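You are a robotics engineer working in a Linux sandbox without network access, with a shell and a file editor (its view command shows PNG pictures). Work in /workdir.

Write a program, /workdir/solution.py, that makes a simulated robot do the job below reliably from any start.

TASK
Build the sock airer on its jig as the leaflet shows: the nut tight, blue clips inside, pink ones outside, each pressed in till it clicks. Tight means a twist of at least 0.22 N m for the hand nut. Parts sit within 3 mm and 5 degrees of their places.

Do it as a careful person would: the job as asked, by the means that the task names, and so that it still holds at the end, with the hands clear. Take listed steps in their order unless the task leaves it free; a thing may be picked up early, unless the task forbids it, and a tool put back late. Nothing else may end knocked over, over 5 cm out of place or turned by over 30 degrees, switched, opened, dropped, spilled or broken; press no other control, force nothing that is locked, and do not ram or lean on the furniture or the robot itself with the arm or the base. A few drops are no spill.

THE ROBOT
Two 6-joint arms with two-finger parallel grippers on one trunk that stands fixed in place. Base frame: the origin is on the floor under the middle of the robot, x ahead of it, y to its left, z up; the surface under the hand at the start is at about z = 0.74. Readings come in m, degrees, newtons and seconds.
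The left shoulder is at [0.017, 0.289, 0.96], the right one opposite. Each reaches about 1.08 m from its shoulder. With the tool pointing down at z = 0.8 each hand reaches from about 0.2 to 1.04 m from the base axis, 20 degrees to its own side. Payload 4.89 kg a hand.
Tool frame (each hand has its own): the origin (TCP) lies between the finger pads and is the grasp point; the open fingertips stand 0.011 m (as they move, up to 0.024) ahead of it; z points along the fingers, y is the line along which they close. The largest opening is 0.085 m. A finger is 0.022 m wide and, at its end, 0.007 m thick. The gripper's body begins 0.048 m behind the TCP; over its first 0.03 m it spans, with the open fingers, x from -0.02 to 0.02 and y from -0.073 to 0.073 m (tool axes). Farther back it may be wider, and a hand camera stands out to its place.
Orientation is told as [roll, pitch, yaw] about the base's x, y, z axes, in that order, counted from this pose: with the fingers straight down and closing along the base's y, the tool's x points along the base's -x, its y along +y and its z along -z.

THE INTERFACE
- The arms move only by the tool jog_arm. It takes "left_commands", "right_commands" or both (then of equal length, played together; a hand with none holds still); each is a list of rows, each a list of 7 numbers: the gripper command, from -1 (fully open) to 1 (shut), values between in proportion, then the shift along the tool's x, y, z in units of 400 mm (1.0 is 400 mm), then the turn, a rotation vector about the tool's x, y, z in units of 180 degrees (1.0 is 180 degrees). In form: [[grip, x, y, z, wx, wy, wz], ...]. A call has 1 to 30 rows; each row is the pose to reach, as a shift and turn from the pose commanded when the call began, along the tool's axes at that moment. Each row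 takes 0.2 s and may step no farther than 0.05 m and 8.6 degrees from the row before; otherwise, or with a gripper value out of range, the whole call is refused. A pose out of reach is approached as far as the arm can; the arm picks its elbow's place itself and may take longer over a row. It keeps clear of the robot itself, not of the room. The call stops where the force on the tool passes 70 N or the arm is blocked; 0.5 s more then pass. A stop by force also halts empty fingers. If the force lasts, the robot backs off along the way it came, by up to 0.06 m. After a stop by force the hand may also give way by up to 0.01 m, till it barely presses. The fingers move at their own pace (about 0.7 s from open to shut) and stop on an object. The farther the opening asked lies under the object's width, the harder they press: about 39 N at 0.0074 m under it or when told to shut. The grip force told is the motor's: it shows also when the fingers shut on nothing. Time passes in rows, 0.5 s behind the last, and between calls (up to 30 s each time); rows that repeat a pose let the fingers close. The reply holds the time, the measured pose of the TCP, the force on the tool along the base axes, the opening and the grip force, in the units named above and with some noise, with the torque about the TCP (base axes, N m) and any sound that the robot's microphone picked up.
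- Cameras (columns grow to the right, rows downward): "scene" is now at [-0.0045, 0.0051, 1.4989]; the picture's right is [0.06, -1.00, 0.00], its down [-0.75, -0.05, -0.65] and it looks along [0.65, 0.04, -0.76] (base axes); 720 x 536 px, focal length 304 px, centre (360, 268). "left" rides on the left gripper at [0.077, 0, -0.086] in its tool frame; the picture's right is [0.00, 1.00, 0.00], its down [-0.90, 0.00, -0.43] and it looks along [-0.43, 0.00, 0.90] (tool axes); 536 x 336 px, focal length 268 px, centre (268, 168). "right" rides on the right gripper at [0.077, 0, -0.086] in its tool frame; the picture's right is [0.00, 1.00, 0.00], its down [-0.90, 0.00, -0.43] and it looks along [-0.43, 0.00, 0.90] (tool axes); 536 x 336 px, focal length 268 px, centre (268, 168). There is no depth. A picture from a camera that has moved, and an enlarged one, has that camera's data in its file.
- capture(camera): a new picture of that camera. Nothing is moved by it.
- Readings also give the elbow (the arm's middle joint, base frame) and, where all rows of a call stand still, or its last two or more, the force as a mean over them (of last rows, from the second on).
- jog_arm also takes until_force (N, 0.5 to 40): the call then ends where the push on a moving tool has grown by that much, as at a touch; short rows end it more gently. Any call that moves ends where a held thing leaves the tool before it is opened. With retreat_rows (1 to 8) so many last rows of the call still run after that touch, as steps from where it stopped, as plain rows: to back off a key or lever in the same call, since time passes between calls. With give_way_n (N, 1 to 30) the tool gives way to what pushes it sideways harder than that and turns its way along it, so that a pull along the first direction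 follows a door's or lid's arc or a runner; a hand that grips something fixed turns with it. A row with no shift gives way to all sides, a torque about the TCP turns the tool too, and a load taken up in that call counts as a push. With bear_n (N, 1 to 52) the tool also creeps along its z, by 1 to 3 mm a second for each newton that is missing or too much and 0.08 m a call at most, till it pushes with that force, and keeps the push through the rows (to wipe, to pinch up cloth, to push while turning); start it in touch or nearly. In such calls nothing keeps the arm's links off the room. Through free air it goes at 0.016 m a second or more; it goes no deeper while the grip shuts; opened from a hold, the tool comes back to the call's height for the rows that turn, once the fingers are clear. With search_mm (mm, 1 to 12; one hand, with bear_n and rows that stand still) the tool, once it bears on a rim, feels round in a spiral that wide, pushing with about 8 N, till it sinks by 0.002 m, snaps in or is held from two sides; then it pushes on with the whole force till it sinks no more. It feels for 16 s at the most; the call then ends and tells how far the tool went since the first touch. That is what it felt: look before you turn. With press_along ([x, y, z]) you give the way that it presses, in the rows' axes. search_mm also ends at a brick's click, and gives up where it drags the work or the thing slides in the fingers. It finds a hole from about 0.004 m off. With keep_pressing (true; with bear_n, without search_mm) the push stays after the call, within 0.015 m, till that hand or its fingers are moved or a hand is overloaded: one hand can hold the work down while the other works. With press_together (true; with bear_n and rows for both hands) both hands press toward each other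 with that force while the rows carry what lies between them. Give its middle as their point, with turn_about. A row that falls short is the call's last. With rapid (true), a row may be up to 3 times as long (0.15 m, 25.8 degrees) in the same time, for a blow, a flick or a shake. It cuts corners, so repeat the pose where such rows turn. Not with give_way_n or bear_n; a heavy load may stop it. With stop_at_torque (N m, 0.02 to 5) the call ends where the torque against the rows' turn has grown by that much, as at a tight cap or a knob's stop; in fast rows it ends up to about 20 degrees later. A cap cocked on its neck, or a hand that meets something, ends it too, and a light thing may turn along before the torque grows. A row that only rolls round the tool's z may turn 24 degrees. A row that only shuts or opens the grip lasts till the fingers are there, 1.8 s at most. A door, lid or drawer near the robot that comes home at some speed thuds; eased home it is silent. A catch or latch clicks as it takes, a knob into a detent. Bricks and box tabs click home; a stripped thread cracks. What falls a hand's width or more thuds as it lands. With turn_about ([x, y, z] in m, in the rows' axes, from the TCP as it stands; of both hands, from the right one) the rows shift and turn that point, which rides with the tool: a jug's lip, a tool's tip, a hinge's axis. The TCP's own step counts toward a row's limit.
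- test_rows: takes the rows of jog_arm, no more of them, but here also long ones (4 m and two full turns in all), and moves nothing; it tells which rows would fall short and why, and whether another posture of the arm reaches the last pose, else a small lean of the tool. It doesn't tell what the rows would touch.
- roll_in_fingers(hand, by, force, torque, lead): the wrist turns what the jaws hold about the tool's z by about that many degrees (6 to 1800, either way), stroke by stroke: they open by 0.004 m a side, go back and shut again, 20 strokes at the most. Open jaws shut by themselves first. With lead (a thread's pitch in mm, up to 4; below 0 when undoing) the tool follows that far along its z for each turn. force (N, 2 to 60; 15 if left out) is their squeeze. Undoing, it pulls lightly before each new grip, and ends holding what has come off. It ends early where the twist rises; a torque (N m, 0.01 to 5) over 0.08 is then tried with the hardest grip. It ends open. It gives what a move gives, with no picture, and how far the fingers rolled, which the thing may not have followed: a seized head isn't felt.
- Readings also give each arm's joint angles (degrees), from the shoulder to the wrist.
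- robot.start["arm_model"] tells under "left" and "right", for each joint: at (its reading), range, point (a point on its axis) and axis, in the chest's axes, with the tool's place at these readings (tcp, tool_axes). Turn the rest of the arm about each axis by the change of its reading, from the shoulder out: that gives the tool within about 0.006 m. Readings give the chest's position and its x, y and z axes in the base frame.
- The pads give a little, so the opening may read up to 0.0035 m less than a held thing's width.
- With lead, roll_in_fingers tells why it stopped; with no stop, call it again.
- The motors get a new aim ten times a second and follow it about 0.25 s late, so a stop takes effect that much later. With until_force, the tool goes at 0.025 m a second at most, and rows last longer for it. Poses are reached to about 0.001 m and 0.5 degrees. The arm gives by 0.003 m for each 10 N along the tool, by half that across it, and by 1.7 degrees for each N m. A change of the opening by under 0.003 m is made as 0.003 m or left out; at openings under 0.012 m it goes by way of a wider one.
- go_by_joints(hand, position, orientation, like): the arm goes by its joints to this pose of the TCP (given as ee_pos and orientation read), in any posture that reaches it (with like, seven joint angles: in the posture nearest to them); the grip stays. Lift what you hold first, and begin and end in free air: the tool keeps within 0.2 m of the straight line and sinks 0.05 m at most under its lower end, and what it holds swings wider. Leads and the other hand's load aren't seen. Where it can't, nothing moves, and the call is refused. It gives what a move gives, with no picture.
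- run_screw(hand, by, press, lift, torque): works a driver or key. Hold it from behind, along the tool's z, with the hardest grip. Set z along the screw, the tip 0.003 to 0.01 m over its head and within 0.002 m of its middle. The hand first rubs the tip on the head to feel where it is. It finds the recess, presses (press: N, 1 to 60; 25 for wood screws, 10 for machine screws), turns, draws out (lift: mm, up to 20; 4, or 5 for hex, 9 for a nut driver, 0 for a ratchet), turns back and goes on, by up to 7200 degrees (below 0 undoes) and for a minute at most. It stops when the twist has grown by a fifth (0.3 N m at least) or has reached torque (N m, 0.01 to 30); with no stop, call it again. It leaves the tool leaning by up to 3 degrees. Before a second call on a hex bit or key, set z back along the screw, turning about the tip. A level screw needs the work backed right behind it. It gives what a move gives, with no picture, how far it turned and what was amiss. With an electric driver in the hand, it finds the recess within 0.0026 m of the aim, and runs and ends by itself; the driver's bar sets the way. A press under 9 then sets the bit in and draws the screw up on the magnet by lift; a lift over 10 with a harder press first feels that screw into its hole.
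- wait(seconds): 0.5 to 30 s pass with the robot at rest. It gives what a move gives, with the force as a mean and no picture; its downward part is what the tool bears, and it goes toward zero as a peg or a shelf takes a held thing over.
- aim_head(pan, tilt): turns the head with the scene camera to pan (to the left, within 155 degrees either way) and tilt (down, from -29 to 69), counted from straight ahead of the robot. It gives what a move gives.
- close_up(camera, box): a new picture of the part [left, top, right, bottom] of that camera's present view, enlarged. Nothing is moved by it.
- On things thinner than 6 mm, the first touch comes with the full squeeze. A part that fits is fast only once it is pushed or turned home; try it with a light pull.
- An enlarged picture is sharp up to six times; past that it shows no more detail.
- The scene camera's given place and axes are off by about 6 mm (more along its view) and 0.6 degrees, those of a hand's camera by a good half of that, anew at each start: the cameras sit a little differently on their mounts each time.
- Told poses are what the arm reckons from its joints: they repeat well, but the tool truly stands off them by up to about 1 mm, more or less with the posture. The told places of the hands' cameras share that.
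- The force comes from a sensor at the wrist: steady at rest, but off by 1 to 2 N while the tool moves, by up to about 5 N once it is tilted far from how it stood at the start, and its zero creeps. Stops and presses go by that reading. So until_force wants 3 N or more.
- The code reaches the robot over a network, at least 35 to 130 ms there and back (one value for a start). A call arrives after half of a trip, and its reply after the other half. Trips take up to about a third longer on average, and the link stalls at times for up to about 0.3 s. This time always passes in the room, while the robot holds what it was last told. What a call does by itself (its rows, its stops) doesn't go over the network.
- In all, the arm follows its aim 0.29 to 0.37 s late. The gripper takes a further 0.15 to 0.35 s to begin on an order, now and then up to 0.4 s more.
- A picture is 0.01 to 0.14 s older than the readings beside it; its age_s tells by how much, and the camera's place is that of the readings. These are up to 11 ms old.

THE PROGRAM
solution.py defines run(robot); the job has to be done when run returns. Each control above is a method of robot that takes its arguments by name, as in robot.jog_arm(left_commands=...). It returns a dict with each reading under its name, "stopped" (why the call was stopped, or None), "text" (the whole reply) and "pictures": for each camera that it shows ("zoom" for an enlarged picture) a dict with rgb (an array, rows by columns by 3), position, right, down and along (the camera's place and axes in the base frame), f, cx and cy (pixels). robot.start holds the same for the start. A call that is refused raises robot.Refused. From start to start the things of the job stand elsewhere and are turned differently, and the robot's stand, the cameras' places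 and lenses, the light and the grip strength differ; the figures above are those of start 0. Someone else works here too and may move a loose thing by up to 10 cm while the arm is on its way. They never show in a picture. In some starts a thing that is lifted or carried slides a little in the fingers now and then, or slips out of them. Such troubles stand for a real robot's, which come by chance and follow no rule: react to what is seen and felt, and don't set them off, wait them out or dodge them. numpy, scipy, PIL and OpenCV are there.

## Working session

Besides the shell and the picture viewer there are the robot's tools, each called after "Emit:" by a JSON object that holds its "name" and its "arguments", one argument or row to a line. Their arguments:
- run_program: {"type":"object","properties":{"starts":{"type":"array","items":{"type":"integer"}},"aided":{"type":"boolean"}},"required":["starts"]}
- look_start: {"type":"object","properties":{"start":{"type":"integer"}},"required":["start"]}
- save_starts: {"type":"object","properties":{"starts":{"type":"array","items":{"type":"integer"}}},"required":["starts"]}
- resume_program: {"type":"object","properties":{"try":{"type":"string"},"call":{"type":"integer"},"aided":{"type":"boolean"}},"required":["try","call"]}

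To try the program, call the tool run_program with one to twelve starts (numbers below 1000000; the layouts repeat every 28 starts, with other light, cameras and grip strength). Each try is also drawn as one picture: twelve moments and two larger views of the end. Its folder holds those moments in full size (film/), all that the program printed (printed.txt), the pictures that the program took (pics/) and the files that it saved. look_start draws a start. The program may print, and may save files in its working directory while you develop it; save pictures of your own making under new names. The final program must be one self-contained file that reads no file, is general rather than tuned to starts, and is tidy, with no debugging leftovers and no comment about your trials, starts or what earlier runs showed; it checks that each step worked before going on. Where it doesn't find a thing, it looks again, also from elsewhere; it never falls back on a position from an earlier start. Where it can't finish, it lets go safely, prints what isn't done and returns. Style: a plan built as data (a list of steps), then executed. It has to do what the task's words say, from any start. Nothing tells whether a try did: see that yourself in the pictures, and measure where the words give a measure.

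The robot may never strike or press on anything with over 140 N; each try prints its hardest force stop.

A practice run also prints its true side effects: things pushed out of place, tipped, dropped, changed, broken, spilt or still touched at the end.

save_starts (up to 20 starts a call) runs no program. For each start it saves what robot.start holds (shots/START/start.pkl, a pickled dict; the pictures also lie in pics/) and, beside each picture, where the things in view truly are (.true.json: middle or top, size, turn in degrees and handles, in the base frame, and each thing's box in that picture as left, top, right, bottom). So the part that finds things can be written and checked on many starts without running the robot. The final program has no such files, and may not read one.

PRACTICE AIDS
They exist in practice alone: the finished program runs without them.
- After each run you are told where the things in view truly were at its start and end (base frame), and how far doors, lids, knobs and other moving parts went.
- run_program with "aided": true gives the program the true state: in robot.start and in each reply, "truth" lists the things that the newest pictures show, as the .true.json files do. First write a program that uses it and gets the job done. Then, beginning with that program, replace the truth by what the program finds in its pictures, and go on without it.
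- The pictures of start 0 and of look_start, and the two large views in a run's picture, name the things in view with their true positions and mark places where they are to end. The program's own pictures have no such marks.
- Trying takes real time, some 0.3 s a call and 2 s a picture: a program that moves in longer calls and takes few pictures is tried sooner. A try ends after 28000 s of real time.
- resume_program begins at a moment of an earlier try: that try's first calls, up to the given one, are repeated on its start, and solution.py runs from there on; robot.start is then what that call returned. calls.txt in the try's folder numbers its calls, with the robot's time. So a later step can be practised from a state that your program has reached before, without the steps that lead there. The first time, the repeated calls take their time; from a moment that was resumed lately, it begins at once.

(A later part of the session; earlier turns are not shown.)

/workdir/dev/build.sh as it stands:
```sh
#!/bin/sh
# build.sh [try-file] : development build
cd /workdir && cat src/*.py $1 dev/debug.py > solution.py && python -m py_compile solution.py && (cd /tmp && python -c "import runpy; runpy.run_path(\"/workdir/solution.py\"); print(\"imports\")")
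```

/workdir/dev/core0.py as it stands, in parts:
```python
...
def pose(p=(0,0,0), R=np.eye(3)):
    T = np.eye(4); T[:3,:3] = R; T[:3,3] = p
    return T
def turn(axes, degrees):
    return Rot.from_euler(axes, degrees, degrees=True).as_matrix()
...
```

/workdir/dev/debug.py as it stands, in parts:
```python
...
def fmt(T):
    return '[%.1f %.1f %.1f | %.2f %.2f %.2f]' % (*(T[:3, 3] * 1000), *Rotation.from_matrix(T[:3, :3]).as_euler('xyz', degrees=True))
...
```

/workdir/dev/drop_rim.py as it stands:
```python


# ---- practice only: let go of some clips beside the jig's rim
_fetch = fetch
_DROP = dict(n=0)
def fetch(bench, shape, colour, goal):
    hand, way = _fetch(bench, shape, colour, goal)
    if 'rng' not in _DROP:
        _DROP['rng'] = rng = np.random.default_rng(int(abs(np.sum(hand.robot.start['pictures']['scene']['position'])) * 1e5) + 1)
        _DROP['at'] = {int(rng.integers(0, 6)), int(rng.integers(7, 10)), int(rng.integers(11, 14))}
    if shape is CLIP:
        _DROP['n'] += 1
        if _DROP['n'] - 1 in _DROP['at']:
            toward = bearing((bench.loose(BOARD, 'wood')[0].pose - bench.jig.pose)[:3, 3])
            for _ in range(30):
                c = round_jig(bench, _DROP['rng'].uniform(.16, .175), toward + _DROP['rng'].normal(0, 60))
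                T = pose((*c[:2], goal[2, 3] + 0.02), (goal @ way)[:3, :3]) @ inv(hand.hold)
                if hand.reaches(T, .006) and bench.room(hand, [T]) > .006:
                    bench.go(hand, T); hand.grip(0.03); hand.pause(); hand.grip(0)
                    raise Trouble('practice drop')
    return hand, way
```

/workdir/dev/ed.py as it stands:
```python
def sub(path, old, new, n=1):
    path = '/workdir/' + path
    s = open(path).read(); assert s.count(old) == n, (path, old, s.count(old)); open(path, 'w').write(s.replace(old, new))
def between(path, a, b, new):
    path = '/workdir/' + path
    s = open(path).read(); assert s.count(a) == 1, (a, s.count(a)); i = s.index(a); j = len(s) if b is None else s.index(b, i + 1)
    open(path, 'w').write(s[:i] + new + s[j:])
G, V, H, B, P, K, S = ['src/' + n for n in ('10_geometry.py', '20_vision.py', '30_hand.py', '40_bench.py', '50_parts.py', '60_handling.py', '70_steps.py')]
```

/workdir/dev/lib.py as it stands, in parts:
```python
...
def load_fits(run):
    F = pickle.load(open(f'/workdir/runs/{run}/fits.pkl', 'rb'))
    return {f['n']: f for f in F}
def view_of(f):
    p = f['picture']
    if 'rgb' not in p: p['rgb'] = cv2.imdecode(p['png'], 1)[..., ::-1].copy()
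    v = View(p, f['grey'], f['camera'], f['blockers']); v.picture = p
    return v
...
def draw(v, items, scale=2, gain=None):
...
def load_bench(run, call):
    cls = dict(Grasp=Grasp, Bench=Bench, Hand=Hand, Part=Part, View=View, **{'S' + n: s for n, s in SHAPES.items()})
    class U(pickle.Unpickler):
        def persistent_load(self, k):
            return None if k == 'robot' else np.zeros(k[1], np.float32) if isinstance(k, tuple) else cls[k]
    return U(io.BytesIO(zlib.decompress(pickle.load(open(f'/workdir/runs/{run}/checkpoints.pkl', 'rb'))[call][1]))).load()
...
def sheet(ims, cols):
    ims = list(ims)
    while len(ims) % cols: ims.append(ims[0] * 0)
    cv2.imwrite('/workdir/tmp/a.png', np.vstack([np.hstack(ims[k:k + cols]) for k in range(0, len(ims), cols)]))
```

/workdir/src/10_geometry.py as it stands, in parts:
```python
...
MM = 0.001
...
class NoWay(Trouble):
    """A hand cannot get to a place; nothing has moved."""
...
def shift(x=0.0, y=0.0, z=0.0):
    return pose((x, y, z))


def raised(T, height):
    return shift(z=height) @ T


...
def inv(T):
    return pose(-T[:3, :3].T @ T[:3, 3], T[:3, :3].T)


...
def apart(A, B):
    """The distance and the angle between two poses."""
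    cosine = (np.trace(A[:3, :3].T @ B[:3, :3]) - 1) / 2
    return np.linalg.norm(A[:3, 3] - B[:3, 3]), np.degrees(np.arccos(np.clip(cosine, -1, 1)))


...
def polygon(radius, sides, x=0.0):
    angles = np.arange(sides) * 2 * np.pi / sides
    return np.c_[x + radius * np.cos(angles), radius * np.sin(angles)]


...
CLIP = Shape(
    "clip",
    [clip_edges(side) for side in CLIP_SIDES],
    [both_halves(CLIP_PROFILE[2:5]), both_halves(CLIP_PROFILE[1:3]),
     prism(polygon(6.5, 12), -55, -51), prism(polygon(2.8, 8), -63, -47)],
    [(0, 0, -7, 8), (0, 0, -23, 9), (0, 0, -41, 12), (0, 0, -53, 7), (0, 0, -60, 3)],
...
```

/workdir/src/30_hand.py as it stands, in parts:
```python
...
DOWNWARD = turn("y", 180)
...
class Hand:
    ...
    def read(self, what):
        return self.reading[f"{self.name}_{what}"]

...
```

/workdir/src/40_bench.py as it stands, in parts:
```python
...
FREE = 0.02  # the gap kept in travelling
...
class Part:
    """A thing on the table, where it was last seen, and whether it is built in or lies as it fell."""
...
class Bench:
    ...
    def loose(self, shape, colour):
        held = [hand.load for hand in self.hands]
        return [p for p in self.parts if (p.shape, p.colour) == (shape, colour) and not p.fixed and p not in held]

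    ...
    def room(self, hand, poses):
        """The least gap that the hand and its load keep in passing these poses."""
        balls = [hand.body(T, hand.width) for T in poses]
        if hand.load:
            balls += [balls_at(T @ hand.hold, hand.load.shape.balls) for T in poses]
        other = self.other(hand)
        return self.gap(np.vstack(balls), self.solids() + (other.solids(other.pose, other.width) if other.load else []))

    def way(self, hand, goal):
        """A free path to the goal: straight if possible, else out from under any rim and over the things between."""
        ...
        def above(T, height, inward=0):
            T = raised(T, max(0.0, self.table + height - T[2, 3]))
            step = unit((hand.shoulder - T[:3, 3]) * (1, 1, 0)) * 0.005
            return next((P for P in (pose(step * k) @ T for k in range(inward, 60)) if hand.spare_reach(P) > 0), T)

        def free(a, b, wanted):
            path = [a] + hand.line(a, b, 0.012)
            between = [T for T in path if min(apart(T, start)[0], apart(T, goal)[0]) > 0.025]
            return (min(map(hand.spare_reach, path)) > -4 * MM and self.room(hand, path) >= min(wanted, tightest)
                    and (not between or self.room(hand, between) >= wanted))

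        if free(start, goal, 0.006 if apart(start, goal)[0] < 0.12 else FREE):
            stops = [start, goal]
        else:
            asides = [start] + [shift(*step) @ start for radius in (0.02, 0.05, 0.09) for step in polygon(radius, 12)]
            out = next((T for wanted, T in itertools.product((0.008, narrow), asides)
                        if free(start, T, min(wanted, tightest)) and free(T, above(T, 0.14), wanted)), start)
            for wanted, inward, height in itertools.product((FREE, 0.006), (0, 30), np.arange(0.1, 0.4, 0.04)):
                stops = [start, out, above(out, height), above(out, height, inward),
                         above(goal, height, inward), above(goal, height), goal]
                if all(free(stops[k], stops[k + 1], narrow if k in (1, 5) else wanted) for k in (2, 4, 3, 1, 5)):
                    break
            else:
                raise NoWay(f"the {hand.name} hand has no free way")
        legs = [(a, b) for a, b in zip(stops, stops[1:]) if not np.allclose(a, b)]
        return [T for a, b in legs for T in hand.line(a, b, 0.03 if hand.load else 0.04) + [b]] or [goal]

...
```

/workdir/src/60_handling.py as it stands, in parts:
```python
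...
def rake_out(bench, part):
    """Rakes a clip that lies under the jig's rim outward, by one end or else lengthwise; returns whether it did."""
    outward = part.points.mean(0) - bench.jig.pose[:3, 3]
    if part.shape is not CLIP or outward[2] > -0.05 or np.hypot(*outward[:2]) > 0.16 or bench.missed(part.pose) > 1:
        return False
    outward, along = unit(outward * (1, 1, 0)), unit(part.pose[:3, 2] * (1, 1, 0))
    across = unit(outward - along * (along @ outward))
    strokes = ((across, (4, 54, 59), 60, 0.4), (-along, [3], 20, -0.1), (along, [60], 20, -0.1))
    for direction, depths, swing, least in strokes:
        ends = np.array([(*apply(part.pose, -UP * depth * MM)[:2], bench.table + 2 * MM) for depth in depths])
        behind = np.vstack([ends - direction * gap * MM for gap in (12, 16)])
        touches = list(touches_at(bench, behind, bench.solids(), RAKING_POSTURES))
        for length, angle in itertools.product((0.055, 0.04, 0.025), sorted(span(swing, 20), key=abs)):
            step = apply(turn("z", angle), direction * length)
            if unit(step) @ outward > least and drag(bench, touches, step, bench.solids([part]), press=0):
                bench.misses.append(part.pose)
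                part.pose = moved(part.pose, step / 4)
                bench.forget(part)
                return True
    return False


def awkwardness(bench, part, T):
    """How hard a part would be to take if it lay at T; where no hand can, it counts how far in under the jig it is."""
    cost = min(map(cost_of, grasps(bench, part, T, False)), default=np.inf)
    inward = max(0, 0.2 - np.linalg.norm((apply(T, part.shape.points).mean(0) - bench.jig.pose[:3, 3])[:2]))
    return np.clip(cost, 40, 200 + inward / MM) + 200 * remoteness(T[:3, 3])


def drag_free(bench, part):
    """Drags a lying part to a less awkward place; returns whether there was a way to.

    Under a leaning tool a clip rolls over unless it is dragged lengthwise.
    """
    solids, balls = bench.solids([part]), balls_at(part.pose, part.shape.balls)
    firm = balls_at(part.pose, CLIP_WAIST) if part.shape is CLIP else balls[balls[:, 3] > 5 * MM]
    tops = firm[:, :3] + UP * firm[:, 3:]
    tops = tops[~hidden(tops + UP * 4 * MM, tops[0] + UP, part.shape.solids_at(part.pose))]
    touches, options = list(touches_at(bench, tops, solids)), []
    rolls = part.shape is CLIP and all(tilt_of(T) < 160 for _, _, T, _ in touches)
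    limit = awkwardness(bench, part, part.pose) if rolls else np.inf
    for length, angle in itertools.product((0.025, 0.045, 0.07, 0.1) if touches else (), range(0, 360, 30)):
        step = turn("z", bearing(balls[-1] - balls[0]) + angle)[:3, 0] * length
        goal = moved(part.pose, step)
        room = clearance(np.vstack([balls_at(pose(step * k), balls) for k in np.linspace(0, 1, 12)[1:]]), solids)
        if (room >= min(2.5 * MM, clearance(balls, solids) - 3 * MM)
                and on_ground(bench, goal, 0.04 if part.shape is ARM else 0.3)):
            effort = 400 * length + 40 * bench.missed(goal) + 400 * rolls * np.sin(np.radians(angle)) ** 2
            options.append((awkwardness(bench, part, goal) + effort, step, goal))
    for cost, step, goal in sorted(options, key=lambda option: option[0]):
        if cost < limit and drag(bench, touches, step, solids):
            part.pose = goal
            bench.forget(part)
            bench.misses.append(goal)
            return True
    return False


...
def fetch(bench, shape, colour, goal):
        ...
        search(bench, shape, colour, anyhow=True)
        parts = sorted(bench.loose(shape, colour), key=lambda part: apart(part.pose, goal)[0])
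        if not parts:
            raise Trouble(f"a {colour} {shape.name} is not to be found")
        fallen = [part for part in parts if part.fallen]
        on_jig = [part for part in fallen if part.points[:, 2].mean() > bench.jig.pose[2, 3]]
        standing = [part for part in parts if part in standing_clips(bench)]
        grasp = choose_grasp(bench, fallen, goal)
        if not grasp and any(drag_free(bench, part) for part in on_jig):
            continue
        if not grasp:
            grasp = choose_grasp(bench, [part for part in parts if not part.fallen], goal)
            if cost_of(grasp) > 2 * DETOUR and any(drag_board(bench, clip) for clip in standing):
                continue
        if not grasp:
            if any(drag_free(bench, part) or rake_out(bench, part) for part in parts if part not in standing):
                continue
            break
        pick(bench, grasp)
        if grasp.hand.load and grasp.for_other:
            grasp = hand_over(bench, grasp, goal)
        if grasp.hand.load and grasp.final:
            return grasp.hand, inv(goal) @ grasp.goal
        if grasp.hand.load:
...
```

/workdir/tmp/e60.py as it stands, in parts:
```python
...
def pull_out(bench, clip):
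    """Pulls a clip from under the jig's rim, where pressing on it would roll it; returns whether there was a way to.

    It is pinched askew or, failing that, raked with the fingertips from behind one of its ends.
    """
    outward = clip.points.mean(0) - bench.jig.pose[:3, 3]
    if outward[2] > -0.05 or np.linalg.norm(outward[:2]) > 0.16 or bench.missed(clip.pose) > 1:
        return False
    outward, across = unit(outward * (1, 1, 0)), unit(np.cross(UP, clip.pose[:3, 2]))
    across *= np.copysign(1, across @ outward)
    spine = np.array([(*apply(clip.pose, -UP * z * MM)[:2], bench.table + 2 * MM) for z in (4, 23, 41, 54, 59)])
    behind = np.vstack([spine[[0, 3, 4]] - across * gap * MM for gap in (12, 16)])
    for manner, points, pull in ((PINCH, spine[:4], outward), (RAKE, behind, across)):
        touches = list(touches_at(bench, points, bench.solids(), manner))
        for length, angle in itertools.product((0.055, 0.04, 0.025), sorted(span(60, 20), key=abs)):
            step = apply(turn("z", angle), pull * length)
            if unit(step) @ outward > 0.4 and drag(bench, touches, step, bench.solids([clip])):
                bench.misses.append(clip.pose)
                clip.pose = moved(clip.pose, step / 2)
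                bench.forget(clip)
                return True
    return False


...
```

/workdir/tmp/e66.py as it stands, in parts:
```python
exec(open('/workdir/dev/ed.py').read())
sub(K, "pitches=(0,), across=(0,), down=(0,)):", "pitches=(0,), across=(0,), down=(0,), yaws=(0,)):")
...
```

```bash
cd /workdir && f=runs/066_start221/log.txt; n=$(grep -n "practice drop" $f | tail -1 | cut -d: -f1); tail -n +$n $f | grep -v "^  fit\|TAKE_STOCK\|^    t\|CARVE\|CHOOSE_GRASP -> None\|^DRAG_FREE \[\|^RAKE_OUT \[" | cut -c1-200 | head -60; echo; tail -n +$n $f | grep -B6 "no free way" | cut -c1-170 | head -30
```

```text
TROUBLE practice drop
   TRUTH sock clip [0.613, -0.138, 0.746] -5.0 tilt 91 [0.739, 0.753]
CHECKPOINT 1464 fit pink clip 4
EXAMINE pink [ 612.46 -144.96  747.4 ]
MAKE_OUT clip 427 [613.1 -139.6 748.6 | 175.41 1.06 84.69] -> [610.5 -168.3 746.0 | -90.37 0.43 174.85] seen 0.93
   TRUTH sock clip [0.613, -0.138, 0.746] -5.0 tilt 91 [0.739, 0.753]
CHOOSE_GRASP -> cost 35 right pink clip at [610.5 -168.3 746.0 | -90.37 0.43 174.85] tool [610.8 -162.9 767.5 | -0.43 -6.37 84.90] hold [7.8 -0.0 20.8 | 84.00 0.00 -90.00] rolls 75 48 spare 0.280 0.16
    settle x1 [0.6103, -0.1635, 0.8016] [-0.7, -6.6, 85.1] key err [-0.33 -0.37  0.08] ang 0.39
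PICK -> [7.3 -0.0 20.7 | 84.00 0.00 -90.00] key [-55.33   0.    27.31]
TROUBLE the right hand has no free way
   TRUTH sock clip [0.613, -0.137, 0.763] -6.0 tilt 91 [0.756, 0.769]
PUT_ASIDE pink clip
TROUBLE the right hand has no free way
   TRUTH sock clip [0.613, -0.137, 0.762] -6.0 tilt 91 [0.756, 0.769]
TROUBLE the right hand has no free way
   TRUTH sock clip [0.613, -0.137, 0.762] -6.0 tilt 91 [0.756, 0.769]
CHECKPOINT 1489 fit pink clip 4
EXAMINE pink [ 613.55 -141.26  747.4 ]
MAKE_OUT clip 377 [613.2 -139.3 747.9 | 165.34 0.38 84.16] -> [609.9 -168.3 746.3 | 90.35 -0.65 -6.25] seen 0.86
   TRUTH sock clip [0.613, -0.137, 0.746] -6.0 tilt 91 [0.739, 0.753]
CHOOSE_GRASP -> cost 35 left pink clip at [609.9 -168.3 746.3 | 90.35 -0.65 -6.25] tool [610.2 -162.8 767.9 | -0.65 -6.35 83.82] hold [7.8 -0.0 20.8 | -84.00 0.00 90.00] rolls 123 110 spare 0.101 0.15
    settle x1 [0.611, -0.1626, 0.802] [-0.5, -6.0, 84.0] key err [-0.01 -0.05  0.11] ang 0.43
PICK -> [7.6 -0.0 20.9 | -84.00 0.00 90.00] key [-55.08   0.    27.48]
TROUBLE the left hand has no free way
   TRUTH sock clip [0.613, -0.137, 0.762] -6.0 tilt 91 [0.755, 0.769]
PUT_ASIDE pink clip
TROUBLE the left hand has no free way
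   TRUTH sock clip [0.613, -0.137, 0.762] -6.0 tilt 91 [0.755, 0.769]
TROUBLE the left hand has no free way
   TRUTH sock clip [0.613, -0.137, 0.762] -6.0 tilt 91 [0.755, 0.769]
CHECKPOINT 1516 fit pink clip 4
EXAMINE pink [ 612.86 -141.54  747.4 ]
MAKE_OUT clip 399 [613.1 -139.7 747.3 | 155.57 0.49 82.65] -> [609.9 -168.9 746.5 | -90.12 0.18 173.92] seen 0.85
   TRUTH sock clip [0.613, -0.138, 0.746] -6.0 tilt 91 [0.739, 0.753]
CHOOSE_GRASP -> cost 29 left pink clip at [609.9 -168.9 746.5 | -90.12 0.18 173.92] tool [610.4 -163.4 768.0 | -0.18 -6.12 83.94] hold [7.8 -0.0 20.8 | 84.00 0.00 -90.00] rolls 123 110 spare 0.099 0.1
    settle x1 [0.6118, -0.1633, 0.8023] [-0.1, -6.2, 84.0] key err [ 0.46 -0.18  0.28] ang 0.17
PICK -> [7.5 -0.0 21.0 | 84.00 0.00 -90.00] key [-55.17   0.    27.59]
TROUBLE the left hand has no free way
   TRUTH sock clip [0.613, -0.138, 0.763] -6.0 tilt 91 [0.756, 0.769]
PUT_ASIDE pink clip
TROUBLE the left hand has no free way
   TRUTH sock clip [0.613, -0.138, 0.763] -6.0 tilt 91 [0.756, 0.769]
TROUBLE the left hand has no free way
   TRUTH sock clip [0.613, -0.138, 0.763] -6.0 tilt 91 [0.756, 0.769]
CHECKPOINT 1543 fit pink clip 4
EXAMINE pink [ 613.33 -141.04  747.4 ]
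MAKE_OUT clip 394 [613.3 -140.4 747.3 | 154.86 0.72 83.65] -> [610.4 -169.0 746.5 | 90.26 -0.88 -5.45] seen 0.86
   TRUTH sock clip [0.613, -0.138, 0.746] -6.0 tilt 91 [0.739, 0.753]
CHOOSE_GRASP -> cost 28 left pink clip at [610.4 -169.0 746.5 | 90.26 -0.88 -5.45] tool [610.6 -163.6 768.1 | -0.88 -6.26 84.64] hold [7.8 -0.0 20.8 | -84.00 0.00 90.00] rolls 124 110 spare 0.101 0.15
    settle x1 [0.6113, -0.1635, 0.8019] [-1.0, -6.8, 84.6] key err [ 0.21 -0.1  -0.17] ang 0.56
PICK -> [7.8 -0.0 20.6 | -84.00 0.00 90.00] key [-54.82   0.    27.15]
TROUBLE the left hand has no free way
   TRUTH sock clip [0.613, -0.138, 0.762] -6.0 tilt 91 [0.755, 0.769]
PUT_ASIDE pink clip
TROUBLE the left hand has no free way
   TRUTH sock clip [0.613, -0.138, 0.762] -6.0 tilt 91 [0.755, 0.769]
TROUBLE the left hand has no free way
   TRUTH sock clip [0.613, -0.138, 0.762] -6.0 tilt 91 [0.755, 0.769]
CHECKPOINT 1570 fit pink clip 4
EXAMINE pink [ 613.14 -141.59  747.4 ]

  fit 457 clip pink [610.7 -168.5 746.0 | -90.37 0.43 174.84] seen 0.95 of 184 f 913
    settle x1 [0.6103, -0.1635, 0.8016] [-0.7, -6.6, 85.1] key err [-0.33 -0.37  0.08] ang 0.39
    t4459.3 r 12 {'until_force': 5} [0.6099, -0.1635, 0.7674] [-0.7, -6.6, 85.1] F [-1.6, -1.7, 0.3] w 0.0248 0.1 
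    t4460.8 r 2  [0.6099, -0.1635, 0.7674] [-0.7, -6.6, 85.1] F [-1.4, -1.3, 0.1] w 0.0149 44.5 
    t4462.2 r 4 {'until_force': 15} [0.6099, -0.1635, 0.7839] [-0.7, -6.6, 85.1] F [-0.4, -1.7, 0.0] w 0.0149 43.5 
PICK -> [7.3 -0.0 20.7 | 84.00 0.00 -90.00] key [-55.33   0.    27.31]
TROUBLE the right hand has no free way
   TRUTH sock clip [0.613, -0.137, 0.763] -6.0 tilt 91 [0.756, 0.769]
PUT_ASIDE pink clip
TROUBLE the right hand has no free way
   TRUTH sock clip [0.613, -0.137, 0.762] -6.0 tilt 91 [0.756, 0.769]
TROUBLE the right hand has no free way
--
  fit 464 clip pink [611.0 -168.2 746.3 | 90.35 -0.65 -6.25] seen 0.88 of 184 f 929
    settle x1 [0.611, -0.1626, 0.802] [-0.5, -6.0, 84.0] key err [-0.01 -0.05  0.11] ang 0.43
    t4538.2 l 12 {'until_force': 5} [0.6112, -0.1628, 0.7679] [-0.5, -6.0, 84.0] F [-0.2, 0.0, 0.0] w 0.0248 0.1 
    t4539.7 l 2  [0.6112, -0.1628, 0.7679] [-0.5, -6.0, 84.0] F [-0.2, -0.2, 0.1] w 0.0149 44.0 
    t4541.1 l 4 {'until_force': 15} [0.6111, -0.1627, 0.784] [-0.4, -6.0, 84.0] F [0.1, 0.3, -0.9] w 0.0149 44.6 
PICK -> [7.6 -0.0 20.9 | -84.00 0.00 90.00] key [-55.08   0.    27.48]
TROUBLE the left hand has no free way
   TRUTH sock clip [0.613, -0.137, 0.762] -6.0 tilt 91 [0.755, 0.769]
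PUT_ASIDE pink clip
TROUBLE the left hand has no free way
   TRUTH sock clip [0.613, -0.137, 0.762] -6.0 tilt 91 [0.755, 0.769]
TROUBLE the left hand has no free way
--
  fit 471 clip pink [610.9 -168.6 746.5 | -90.12 0.18 173.86] seen 0.90 of 184 f 929
    settle x1 [0.6118, -0.1633, 0.8023] [-0.1, -6.2, 84.0] key err [ 0.46 -0.18  0.28] ang 0.17
    t4619.7 l 12 {'until_force': 5} [0.6116, -0.1635, 0.768] [-0.1, -6.3, 84.0] F [-0.6, 0.2, 0.1] w 0.0252 0.0 
    t4621.4 l 2  [0.6116, -0.1635, 0.7682] [-0.1, -6.3, 84.0] F [-0.4, 0.0, 0.4] w 0.0149 43.9 
```

```bash
cd /workdir && sed -n '1,140p' src/30_hand.py
```

```text
# ---------------------------------------------------------------- the robot

DOWNWARD = turn("y", 180)
CAMERA_MOUNT = pose((0.077, 0, -0.086)) @ turn("y", -25.49) @ turn("z", 90)
GAZE = np.array([-0.225, 0, 0.974])  # a line of sight, in the tool's axes, that is clear of the fingers
FULL_OPENING, FINGERTIP = 0.085, 0.0245
ROLL_LIMIT = 171
POSE_STEP, TURN_STEP = 1 * MM, 0.5  # the arm takes its aim in these steps
GIVE = 0.3 * MM  # how far the arm yields to each newton
ROW_UNITS = (0.4, 0.4, 0.4, 180, 180, 180)


def drawn_back(width):
    """How far the fingertips draw back as they open to this width."""
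    return 13 * MM * (width / FULL_OPENING) ** 3


class Hand:
    """One arm with its gripper and camera."""

    def __init__(self, robot, name):
        self.robot, self.name, self.reading = robot, name, robot.start
        self.opening, self.heard = FULL_OPENING, ""
        self.load = self.hold = None  # the part in the fingers, and its pose in the tool's axes
        self.mount, self.grey = CAMERA_MOUNT, grey_of(robot.start["pictures"][name])
        self.field = View(robot.start["pictures"][name], self.grey)
        model = robot.start["arm_model"][name]
        point, axis, tcp = np.array(model["point"]), np.array(model["axis"]), np.array(model["tcp"])
        self.shoulder = point[0] + robot.start["chest position"]
        self.upper_arm = np.linalg.norm(np.cross(point[3] - point[1], axis[1]))
        self.forearm = np.linalg.norm(np.cross(point[4] - point[3], axis[1]))
        self.tool_length = abs((tcp - point[5]) @ axis[6])
        self.wrist_length = abs((tcp - point[5]) @ axis[5])
        self.offset = (point[5] - point[0]) @ axis[1]
        self.rest = pose((0.36, 0.6 * np.sign(self.shoulder[1]), 1.08)) @ DOWNWARD

    def read(self, what):
        return self.reading[f"{self.name}_{what}"]

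    @property
    def pose(self):
        return pose(self.read("ee_pos")) @ turn("xyz", self.read("orientation")) @ DOWNWARD

    @property
    def width(self):
        return self.read("grip_width")

    @property
    def load_pose(self):
        return self.pose @ self.hold

    # Kinematics

    def wrist(self, position, pointing):
        """The wrist's two centres, the axis between them and the normal of the arm's plane."""
        outer = position - self.tool_length * pointing
        x, y, _ = outer - self.shoulder
        heading = np.arctan2(y, x) - np.arcsin(np.clip(self.offset / np.hypot(x, y), -1, 1))
        normal = np.array([-np.sin(heading), np.cos(heading), 0])
        axis = unit(np.cross(pointing, normal))
        return outer, outer - self.wrist_length * axis, axis, normal

    def roll(self, T):
        axis = self.wrist(T[:3, 3], T[:3, 2])[2]
        return np.degrees(np.arctan2(-T[:3, 1] @ axis, -T[:3, 0] @ axis))

    def posed(self, position, pointing, roll):
        axis = self.wrist(position, pointing)[2]
        return pose(position, np.c_[-axis, np.cross(axis, pointing), pointing]) @ nudge((0, 0, 0, 0, 0, -roll))

    def spare_reach(self, T):
        _, inner, _, normal = self.wrist(T[:3, 3], T[:3, 2])
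        length = np.linalg.norm(inner - self.offset * normal - self.shoulder)
        return min(self.upper_arm + self.forearm - 8 * MM - length, length - 0.2)

    def reaches(self, T, spare=0.0):
        return self.spare_reach(T) >= spare and abs(self.roll(T)) < ROLL_LIMIT - 500 * spare

    def body(self, T, width):
        """Balls that fill the fingers, the gripper, its camera and the wrist."""
        half = width / MM / 2
        side = [(x, half + 3.5, 18.5, 6) for x in (-5, 5)] + [(x, half + 7, z, 7.5) for x in (-5, 5) for z in (10, -4)]
        side += [(0, half + 17, -27, 15), (0, half + 26, -44, 16), (0, 0.4 * half + 44, -68, 19), (0, 25, -92, 22)]
        middle = [(0, 0, -70, 23), (83, 0, -99, 21), (55, 0, -114, 14), (-43, 0, -101, 26)]
        middle += [(0, 0, z, 45) for z in (-128, -165, -205)]
        balls = np.array(side + [(x, -y, z, r) for x, y, z, r in side] + middle) * MM
        outer, inner, _, normal = self.wrist(T[:3, 3], T[:3, 2])
        joints = [outer, inner] + [inner - k * self.offset * normal for k in (0.5, 1, 1.3)]
        joints += [joints[3] + k * (self.shoulder - joints[3]) for k in (0.12, 0.24)]
        return np.vstack([balls_at(T, balls), np.c_[joints, np.full(len(joints), 0.065)]])

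    def solids(self, T, width):
        """What the other hand has to keep clear of."""
        return self.blockers(T, width) + [prism(rectangle(-70, 105, -70, 70), -310, -78, T)]

    def line(self, start, goal, step):
        """Poses from start to goal, with the wrist rolling the way that its range allows."""
        rolls = self.roll(start), self.roll(goal)
        count = max(1, int(np.ceil(apart(start, goal)[0] / step)), int(abs(rolls[1] - rolls[0]) / 8))
        while True:
            path = [self.posed(start[:3, 3] * (1 - k) + goal[:3, 3] * k, unit(start[:3, 2] * (1 - k) + goal[:3, 2] * k),
                               rolls[0] * (1 - k) + rolls[1] * k) for k in np.linspace(0, 1, count + 1)]
            widest = max(apart(a, b)[1] for a, b in zip(path, path[1:]))
            if widest < 7.8 or count > 200:
                return path[1:]
            count = int(count * widest / 7.8) + 1

    # Motion

    def order(self, control, **arguments):
        """Calls one of the robot's controls and notes what was heard; returns why it stopped early, or None."""
        try:
            self.reading = control(**arguments)
        except self.robot.Refused as refusal:
            raise Trouble(f"the robot refused an order: {refusal}")
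        self.heard += "".join(line for line in self.reading["text"].splitlines() if line.startswith("heard"))
        return self.reading["stopped"]

    def play(self, path, **options):
        """Runs through the poses; returns why the arm stopped early, or None."""
        grip = float(np.clip(1 - 2 * self.opening / FULL_OPENING, -1, 1))
        for first in range(0, len(path), 30):
            rows = [[grip, *(twist(inv(self.pose) @ T) / ROW_UNITS).tolist()] for T in path[first:first + 30]]
            if self.order(self.robot.jog_arm, **{f"{self.name}_commands": rows}, **options):
                return self.reading["stopped"]
        return None

    def follow(self, path):
        stopped = self.play(path)
        distance, angle = apart(self.pose, path[-1])
        if stopped:
            raise Trouble(stopped)
        if np.linalg.norm(self.read("ft_force")) > 25:
            self.give_way()
            raise Trouble(f"the {self.name} hand has met something")
        if distance > 0.012 or angle > 3:
            raise Trouble(f"the {self.name} hand did not get where it was sent")

    def give_way(self):
        """Backs off from what pushes on the tool."""
```

```bash
cd /workdir && f=runs/066_start221/log.txt; a=$(grep -n "CHECKPOINT.*blue clip 6" $f | head -1 | cut -d: -f1); b=$(grep -n "CHECKPOINT.*pink clip 1" $f | head -1 | cut -d: -f1); sed -n "$a,${b}p" $f | grep "MAKE_OUT\|> True\|TROUBLE\|^PICK" | sed 's/MAKE_OUT clip [0-9]* \[[^]]*\] ->/M/' | cut -c1-70 | awk '/True/{printf " %s", $1; next} {printf "\n%s", $0}' | head -64; echo; f=runs/066_start228/log.txt; grep -B5 "no free way" $f | grep -v "^  fit" | cut -c1-190
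```

```text
 DRAG_FREE
M [710.9 -125.7 747.3 | 161.75 -87.07 -105.88] seen 0.91 DRAG_FREE
M [707.2 -129.7 745.5 | -162.23 83.78 72.76] seen 0.89 DRAG_FREE
M [706.8 -132.4 747.7 | -147.79 86.56 88.96] seen 0.87 DRAG_FREE
M [706.0 -130.8 745.5 | -162.67 84.00 72.40] seen 0.89 DRAG_FREE
M [705.3 -133.7 747.3 | -144.20 86.61 92.55] seen 0.82 DRAG_FREE
M [703.6 -134.6 746.0 | -166.39 84.43 68.90] seen 0.90 DRAG_FREE
M [701.6 -136.9 745.9 | -167.44 84.42 67.60] seen 0.82 DRAG_FREE
TROUBLE no hand can take the blue clip to its place
M [700.7 -137.6 745.3 | -173.10 83.75 61.15] seen 0.86 DRAG_FREE
M [700.4 -138.3 745.6 | -160.05 84.23 74.78] seen 0.79 DRAG_FREE
M [700.2 -137.4 745.4 | 164.07 -83.92 -109.98] seen 0.85 DRAG_FREE
M [697.2 -142.1 746.0 | 173.33 -84.54 -118.43] seen 0.81 DRAG_FREE
M [695.8 -143.2 745.4 | 166.14 -84.26 -111.80] seen 0.90 DRAG_FREE
M [695.4 -144.9 746.0 | 155.93 -84.34 -101.73] seen 0.90 DRAG_FREE
M [695.2 -145.2 745.9 | 153.04 -84.42 -99.01] seen 0.90 DRAG_FREE
M [694.7 -145.6 745.5 | 171.52 -84.02 -117.98] seen 0.87 DRAG_FREE
TROUBLE no hand can take the blue clip to its place
M [692.9 -148.4 746.1 | 164.26 -85.06 -110.35] seen 0.87 DRAG_FREE
M [692.6 -148.4 745.4 | -164.27 84.34 68.98] seen 0.84 DRAG_FREE
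M [691.9 -149.6 745.4 | 155.11 -83.60 -101.52] seen 0.84 DRAG_FREE
M [690.9 -148.5 745.4 | -164.66 84.13 68.45] seen 0.85 DRAG_FREE
M [690.0 -147.3 745.4 | -164.50 84.03 68.88] seen 0.84 DRAG_FREE
M [690.1 -148.2 745.7 | 166.73 -84.27 -113.85] seen 0.91 DRAG_FREE
M [689.9 -148.1 745.5 | -171.88 84.02 60.74] seen 0.86 DRAG_FREE
M [688.9 -149.6 745.2 | 172.17 -83.47 -119.63] seen 0.84 DRAG_FREE
TROUBLE no hand can take the blue clip to its place
M [688.4 -150.5 746.0 | 165.83 -84.13 -113.20] seen 0.85 DRAG_FREE
M [683.7 -156.5 745.4 | 163.08 -83.87 -110.51] seen 0.83 DRAG_FREE
M [683.8 -156.8 745.3 | -177.45 83.70 54.32] seen 0.85 DRAG_FREE
M [683.6 -156.8 745.6 | -172.24 83.91 59.77] seen 0.88 DRAG_FREE
M [681.3 -152.8 745.6 | 160.46 -83.87 -109.18] seen 0.88 DRAG_FREE
M [687.9 -144.4 745.4 | -165.95 84.25 68.44] seen 0.89 DRAG_FREE
M [687.9 -144.8 745.6 | -163.81 84.01 69.89] seen 0.88 DRAG_FREE
M [687.6 -145.6 745.5 | -167.31 84.28 66.06] seen 0.88 DRAG_FREE
TROUBLE no hand can take the blue clip to its place
M [708.7 -130.3 745.6 | -159.05 83.52 80.30] seen 0.89 DRAG_FREE
M [708.4 -130.0 745.6 | -159.65 84.00 79.75] seen 0.87 DRAG_FREE
M [707.8 -126.6 745.7 | -158.47 84.25 61.55] seen 0.92 DRAG_FREE
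M [712.0 -122.4 745.0 | -165.77 83.95 53.78] seen 0.92 DRAG_FREE
M [714.8 -120.0 745.5 | -161.42 84.22 58.11] seen 0.92 DRAG_FREE
M [718.9 -116.6 745.3 | 163.91 -83.45 -124.64] seen 0.90 DRAG_FREE
M [728.6 -109.7 745.6 | 162.75 -83.79 -122.72] seen 0.91 DRAG_FREE
M [732.7 -106.3 745.8 | -142.78 83.63 77.90] seen 0.86 DRAG_FREE
TROUBLE no hand can take the blue clip to its place
M [749.7 -90.5 745.6 | 157.53 -84.23 -116.95] seen 0.92 DRAG_FREE
M [758.6 -94.1 745.4 | -160.02 83.20 67.60] seen 0.84 DRAG_FREE
M [781.2 -85.7 745.3 | 156.31 -83.71 -107.74] seen 0.82
PICK -> [-43.0 0.0 37.9 | 180.00 -72.00 0.00] key [16.96 -0.   18.41]
M [442.3 201.7 745.7 | 156.28 84.06 66.65] seen 0.84
PICK -> [-39.3 0.0 25.1 | 180.00 84.00 180.00] key [23.32  0.   18.56]
PICK -> [-0.2 0.0 3.6 | 0.00 -0.00 180.00] key [-0.25  0.   66.58]
   TRUTH sock clip [0.577, -0.228, 0.749] 40.0 tilt 96 [0.735, 0.763]
CHOOSE_GRASP -> cost 117 right blue clip at [553.1 -247.6 745.3 | -177.72 84.15 42.87] tool [558.2 -243.3 764.8 | -0.46 59.84 -139.80] hold [-20.1 0.0 4.1 | 0.00 36.00 0.00] rolls -142 -153 
    t759.6 r 2  [0.4512, -0.1812, 0.8565] [-49.1, -10.3, 60.8] F [-0.1, -2.9, 0.0] w 0.0241 0.0 
TROUBLE the right hand has no free way
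   TRUTH sock clip [0.577, -0.228, 0.749] 40.0 tilt 96 [0.735, 0.763]
CHECKPOINT 302 fit blue clip 5
CHOOSE_GRASP -> cost 129 right blue clip at [553.1 -247.6 745.3 | -177.72 84.15 42.87] tool [546.1 -253.7 763.2 | -0.46 59.84 -139.80] hold [-10.7 0.0 17.0 | 0.00 36.00 0.00] rolls -140 -156
    t770.4 r 2  [0.4511, -0.1812, 0.8565] [-49.1, -10.3, 60.8] F [-0.2, -3.0, 0.2] w 0.0241 0.2 
TROUBLE the right hand has no free way
```

```bash
cd /workdir && f=runs/066_start221/log.txt; a=$(grep -n "CHECKPOINT.*blue clip 6" $f | head -1 | cut -d: -f1); tail -n +$a $f | awk '/^DRAG_FREE \[/{p=1;n++} p&&(n==2||n==3||n==10||n==20){print} /^DRAG_FREE ->/{p=0}' | grep -v "w 0.004\| 2  \[" | cut -c1-170; grep -n "CHECKPOINT.*blue clip 6" $f; cat > tmp/f5.py <<'E'
exec(open('/workdir/dev/lib.py').read())
F=load_fits('066_start221')
ns=[n for n,f in F.items() if f['colour']=='blue' and np.linalg.norm(f['R'][:3,3]-(0.7072,-0.1297,0.7455))<3e-4][:5]+[n for n in (452,454,457)]
ims=[cv2.resize(draw(view_of(F[n]),[],1),(480,300)) for n in ns[::2]+ns[5::2]][:6]
sheet(ims,3)
E
python tmp/f5.py
```

```text
DRAG_FREE [710.9 -125.7 747.3 | 161.75 -87.07 -105.88]
    t981.8 r 12  [0.7644, -0.1415, 0.8221] [0.3, -45.1, 149.9] F [-0.2, -0.3, 1.3] w 0.0 31.9 
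    t983.1 r 3  [0.7485, -0.1315, 0.8045] [0.3, -45.1, 150.0] F [-0.7, -0.4, 1.6] w 0.0 32.1 
    t989.8 r 30 {'until_force': 4} [0.7282, -0.1181, 0.7805] [0.2, -45.1, 150.0] F [-0.4, -0.2, 1.4] w 0.0 32.3 
    t991.2 r 11 {'until_force': 4} [0.7283, -0.1183, 0.7796] [0.2, -45.1, 150.0] F [-0.6, -0.2, 1.7] w 0.0 32.6 stopped in row 5 (right hand): touch
    t994.9 r 12 {'until_force': 20} [0.6889, -0.1762, 0.7766] [0.2, -45.1, 150.0] F [-0.8, 0.2, 0.9] w 0.0 31.8 
DRAG_FREE -> True [671.6 -183.7 747.3 | 161.75 -87.07 -105.88]
DRAG_FREE [707.2 -129.7 745.5 | -162.23 83.78 72.76]
    t1056.6 r 10  [0.7524, -0.1817, 0.8435] [-0.2, -44.7, 120.2] F [-0.5, -0.1, 0.7] w 0.0 35.8 
    t1058.5 r 6  [0.732, -0.148, 0.8028] [0.1, -45.2, 120.0] F [0.5, -0.1, 1.3] w 0.0 34.7 
    t1065.3 r 30 {'until_force': 4} [0.7206, -0.1275, 0.7793] [0.0, -45.2, 120.0] F [1.4, 0.3, 2.0] w 0.0 35.4 
    t1066.5 r 11 {'until_force': 4} [0.7208, -0.1276, 0.7792] [0.1, -45.3, 120.0] F [0.8, 0.4, 1.8] w 0.0 35.5 stopped in row 3 (right hand): touch
    t1069.6 r 12 {'until_force': 20} [0.695, -0.1644, 0.7762] [0.0, -45.2, 120.0] F [-0.3, 0.0, 0.4] w 0.0 35.5 
DRAG_FREE -> True [681.3 -166.5 745.5 | -162.23 83.78 72.76]
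DRAG_FREE [700.4 -138.3 745.6 | -160.05 84.23 74.78]
    t1586.8 r 13  [0.766, -0.1828, 0.833] [0.1, 54.1, -59.8] F [-0.1, -0.8, 1.2] w 0.0 35.1 
    t1588.7 r 6  [0.7432, -0.1433, 0.7994] [0.2, 54.1, -59.7] F [-0.6, -0.6, 1.5] w 0.0 35.3 
    t1595.2 r 30 {'until_force': 4} [0.7306, -0.1221, 0.7824] [0.2, 54.1, -59.7] F [-0.3, -0.5, 2.1] w 0.0 35.5 stopped in row 30 (right hand): touch
    t1598.3 r 12 {'until_force': 20} [0.7272, -0.1674, 0.7789] [0.3, 54.1, -59.7] F [-0.5, 0.3, 1.6] w 0.0 35.4 
DRAG_FREE -> True [696.3 -183.2 745.6 | -160.05 84.23 74.78]
DRAG_FREE [690.9 -148.5 745.4 | -164.66 84.13 68.45]
    t2332.0 r 34  [0.7625, -0.2028, 0.8184] [0.3, 62.8, -59.8] F [-0.2, -0.4, 1.2] w 0.0 25.4 
    t2333.9 r 6  [0.737, -0.16, 0.7932] [0.5, 62.8, -59.6] F [0.2, -1.0, 1.1] w 0.0 25.7 
    t2340.5 r 30 {'until_force': 4} [0.7239, -0.136, 0.7796] [0.4, 62.8, -59.6] F [0.4, -1.7, 1.4] w 0.0 25.7 stopped in row 29 (right hand): touch
    t2343.5 r 12 {'until_force': 20} [0.6967, -0.1731, 0.7765] [0.5, 62.7, -59.6] F [0.0, -0.1, 0.8] w 0.0 25.6 
DRAG_FREE -> True [663.8 -184.4 745.4 | -164.66 84.13 68.45]
529:CHECKPOINT 337 fit blue clip 6
768:CHECKPOINT 502 fit blue clip 6
1021:CHECKPOINT 678 fit blue clip 6
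1277:CHECKPOINT 858 fit blue clip 6
1534:CHECKPOINT 1035 fit blue clip 6
1787:CHECKPOINT 1212 fit blue clip 6
```

View /workdir/tmp/a.png

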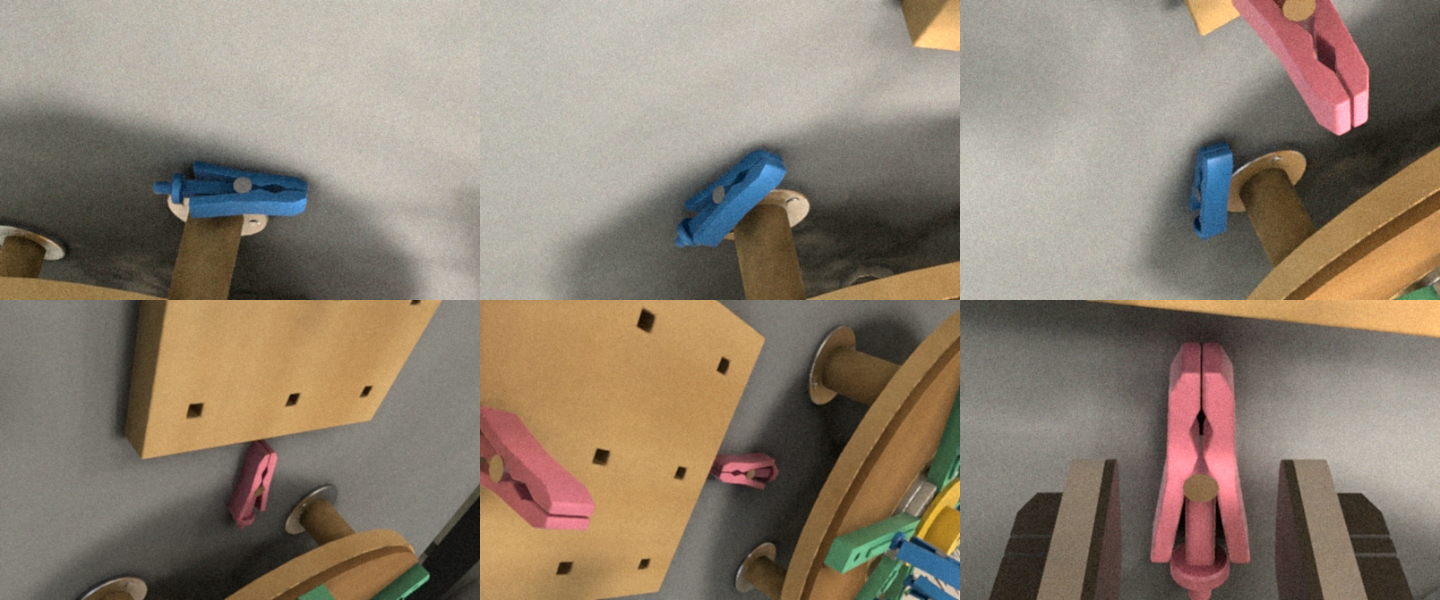

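```bash
cd /workdir && cat > tmp/e67.py <<'E'
exec(open('/workdir/dev/ed.py').read())
between(B, "        if free(start, goal, 0.006 if", "        legs = [", '''        def way_to_open_air():
            ways = [[start]] + [[start, up, shift(*step) @ up] for up in (start, raised(start, 0.014))
                                for radius in (0.02, 0.05, 0.09) for step in polygon(radius, 12)]
            return next((way for wanted, way in itertools.product((0.008, narrow), ways)
                         if all(free(a, b, min(wanted, tightest)) for a, b in zip(way, way[1:]))
                         and free(way[-1], above(way[-1], 0.14), wanted)), [start])

        if free(start, goal, 0.006 if apart(start, goal)[0] < 0.12 else FREE):
            stops = [start, goal]
        else:
            *stops, out = way_to_open_air()
            for wanted, inward, height in itertools.product((FREE, 0.006), (0, 30), np.arange(0.1, 0.4, 0.04)):
                arch = [out, above(out, height), above(out, height, inward),
                        above(goal, height, inward), above(goal, height), goal]
                if all(free(arch[k], arch[k + 1], narrow if k in (0, 4) else wanted) for k in (1, 3, 2, 0, 4)):
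                    stops += arch
                    break
            else:
                raise NoWay(f"the {hand.name} hand has no free way")
''')
sub(K, "    Under a leaning tool a clip rolls over unless it is dragged lengthwise.\n", "    Under a leaning tool a clip rolls over unless it is dragged lengthwise, so it is rather raked then.\n")
sub(K, "    limit = awkwardness(bench, part, part.pose) if rolls", "    if rolls and rake_out(bench, part):\n        return True\n    limit = awkwardness(bench, part, part.pose) if rolls")
sub(K, "drag_free(bench, part) or rake_out(bench, part) for", "drag_free(bench, part) for")
sub(K, "if part.shape is not CLIP or outward[2] > -0.05 or", "if outward[2] > -0.05 or")
E
python tmp/e67.py; cat > tmp/f6.py <<'E'
exec(open('/workdir/tmp/cover5.py').read().split('cases=')[0])
def P(x,y,z,*e): return pose(np.array((x,y,z))*MM)@turn('xyz',e)
b=load_bench('066_start221',1464); h=b.hands[1]
h.reading=dict(h.reading,right_ee_pos=[0.6099, -0.1635, 0.7839],right_orientation=[-0.7,-6.6,85.1],right_grip_width=0.0149)
p=Part(CLIP,'pink',P(610.7,-168.5,746.0,-90.37,0.43,174.84)); p.fallen=True; b.parts.append(p); h.load=p; h.hold=inv(h.pose)@raised(p.pose,0.0165)
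for T in b.way(h,pose((0.5,-0.25,0.85))@DOWNWARD)[:7]: print(fmt(T@DOWNWARD), '%.1f'%(1e3*b.room(h,[T])))
for x in ((710.9,-125.7,747.3,161.75,-87.07,-105.88),(700.4,-138.3,745.6,-160.05,84.23,74.78),(690.9,-148.5,745.4,-164.66,84.13,68.45)):
    b=load_bench('066_start221',337); b.parts=[q for q in b.parts if q not in b.loose(CLIP,'blue')]
    p=Part(CLIP,'blue',P(*x)); p.fallen=True; b.parts.append(p); t=time.time()
    print(drag_free(b,p), fmt(LAST[1]@DOWNWARD), LAST[3], '%.0fs'%(time.time()-t))
E
python tmp/f6.py
```

```text
[609.9 -163.5 797.9 | -0.70 -6.60 85.10] 4.5
[609.9 -163.5 797.9 | -0.70 -6.60 85.10] 4.5
[597.4 -185.2 797.9 | -0.71 -6.60 85.17] 8.9
[584.9 -206.8 797.9 | -0.70 -6.60 85.10] 11.1
[584.9 -206.8 797.9 | -0.70 -6.60 85.10] 11.1
[584.9 -206.8 825.1 | -0.70 -6.60 85.10] 5.2
[584.9 -206.8 852.2 | -0.70 -6.60 85.10] 13.1
rake r lean 40 len 55  True [702.7 -146.2 766.7 | 36.01 18.75 6.14] [0.045 0.032 0.   ] 72s
rake r lean 32 len 55  True [689.1 -154.9 767.6 | 28.42 15.36 -6.09] [0.045 0.031 0.   ] 70s
rake r lean 32 len 55  True [687.6 -162.5 767.6 | 28.42 15.36 43.91] [0.046 0.03  0.   ] 73s
```

```bash
cd /workdir && dev/build.sh dev/drop_rim.py
```

```text
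imports
```

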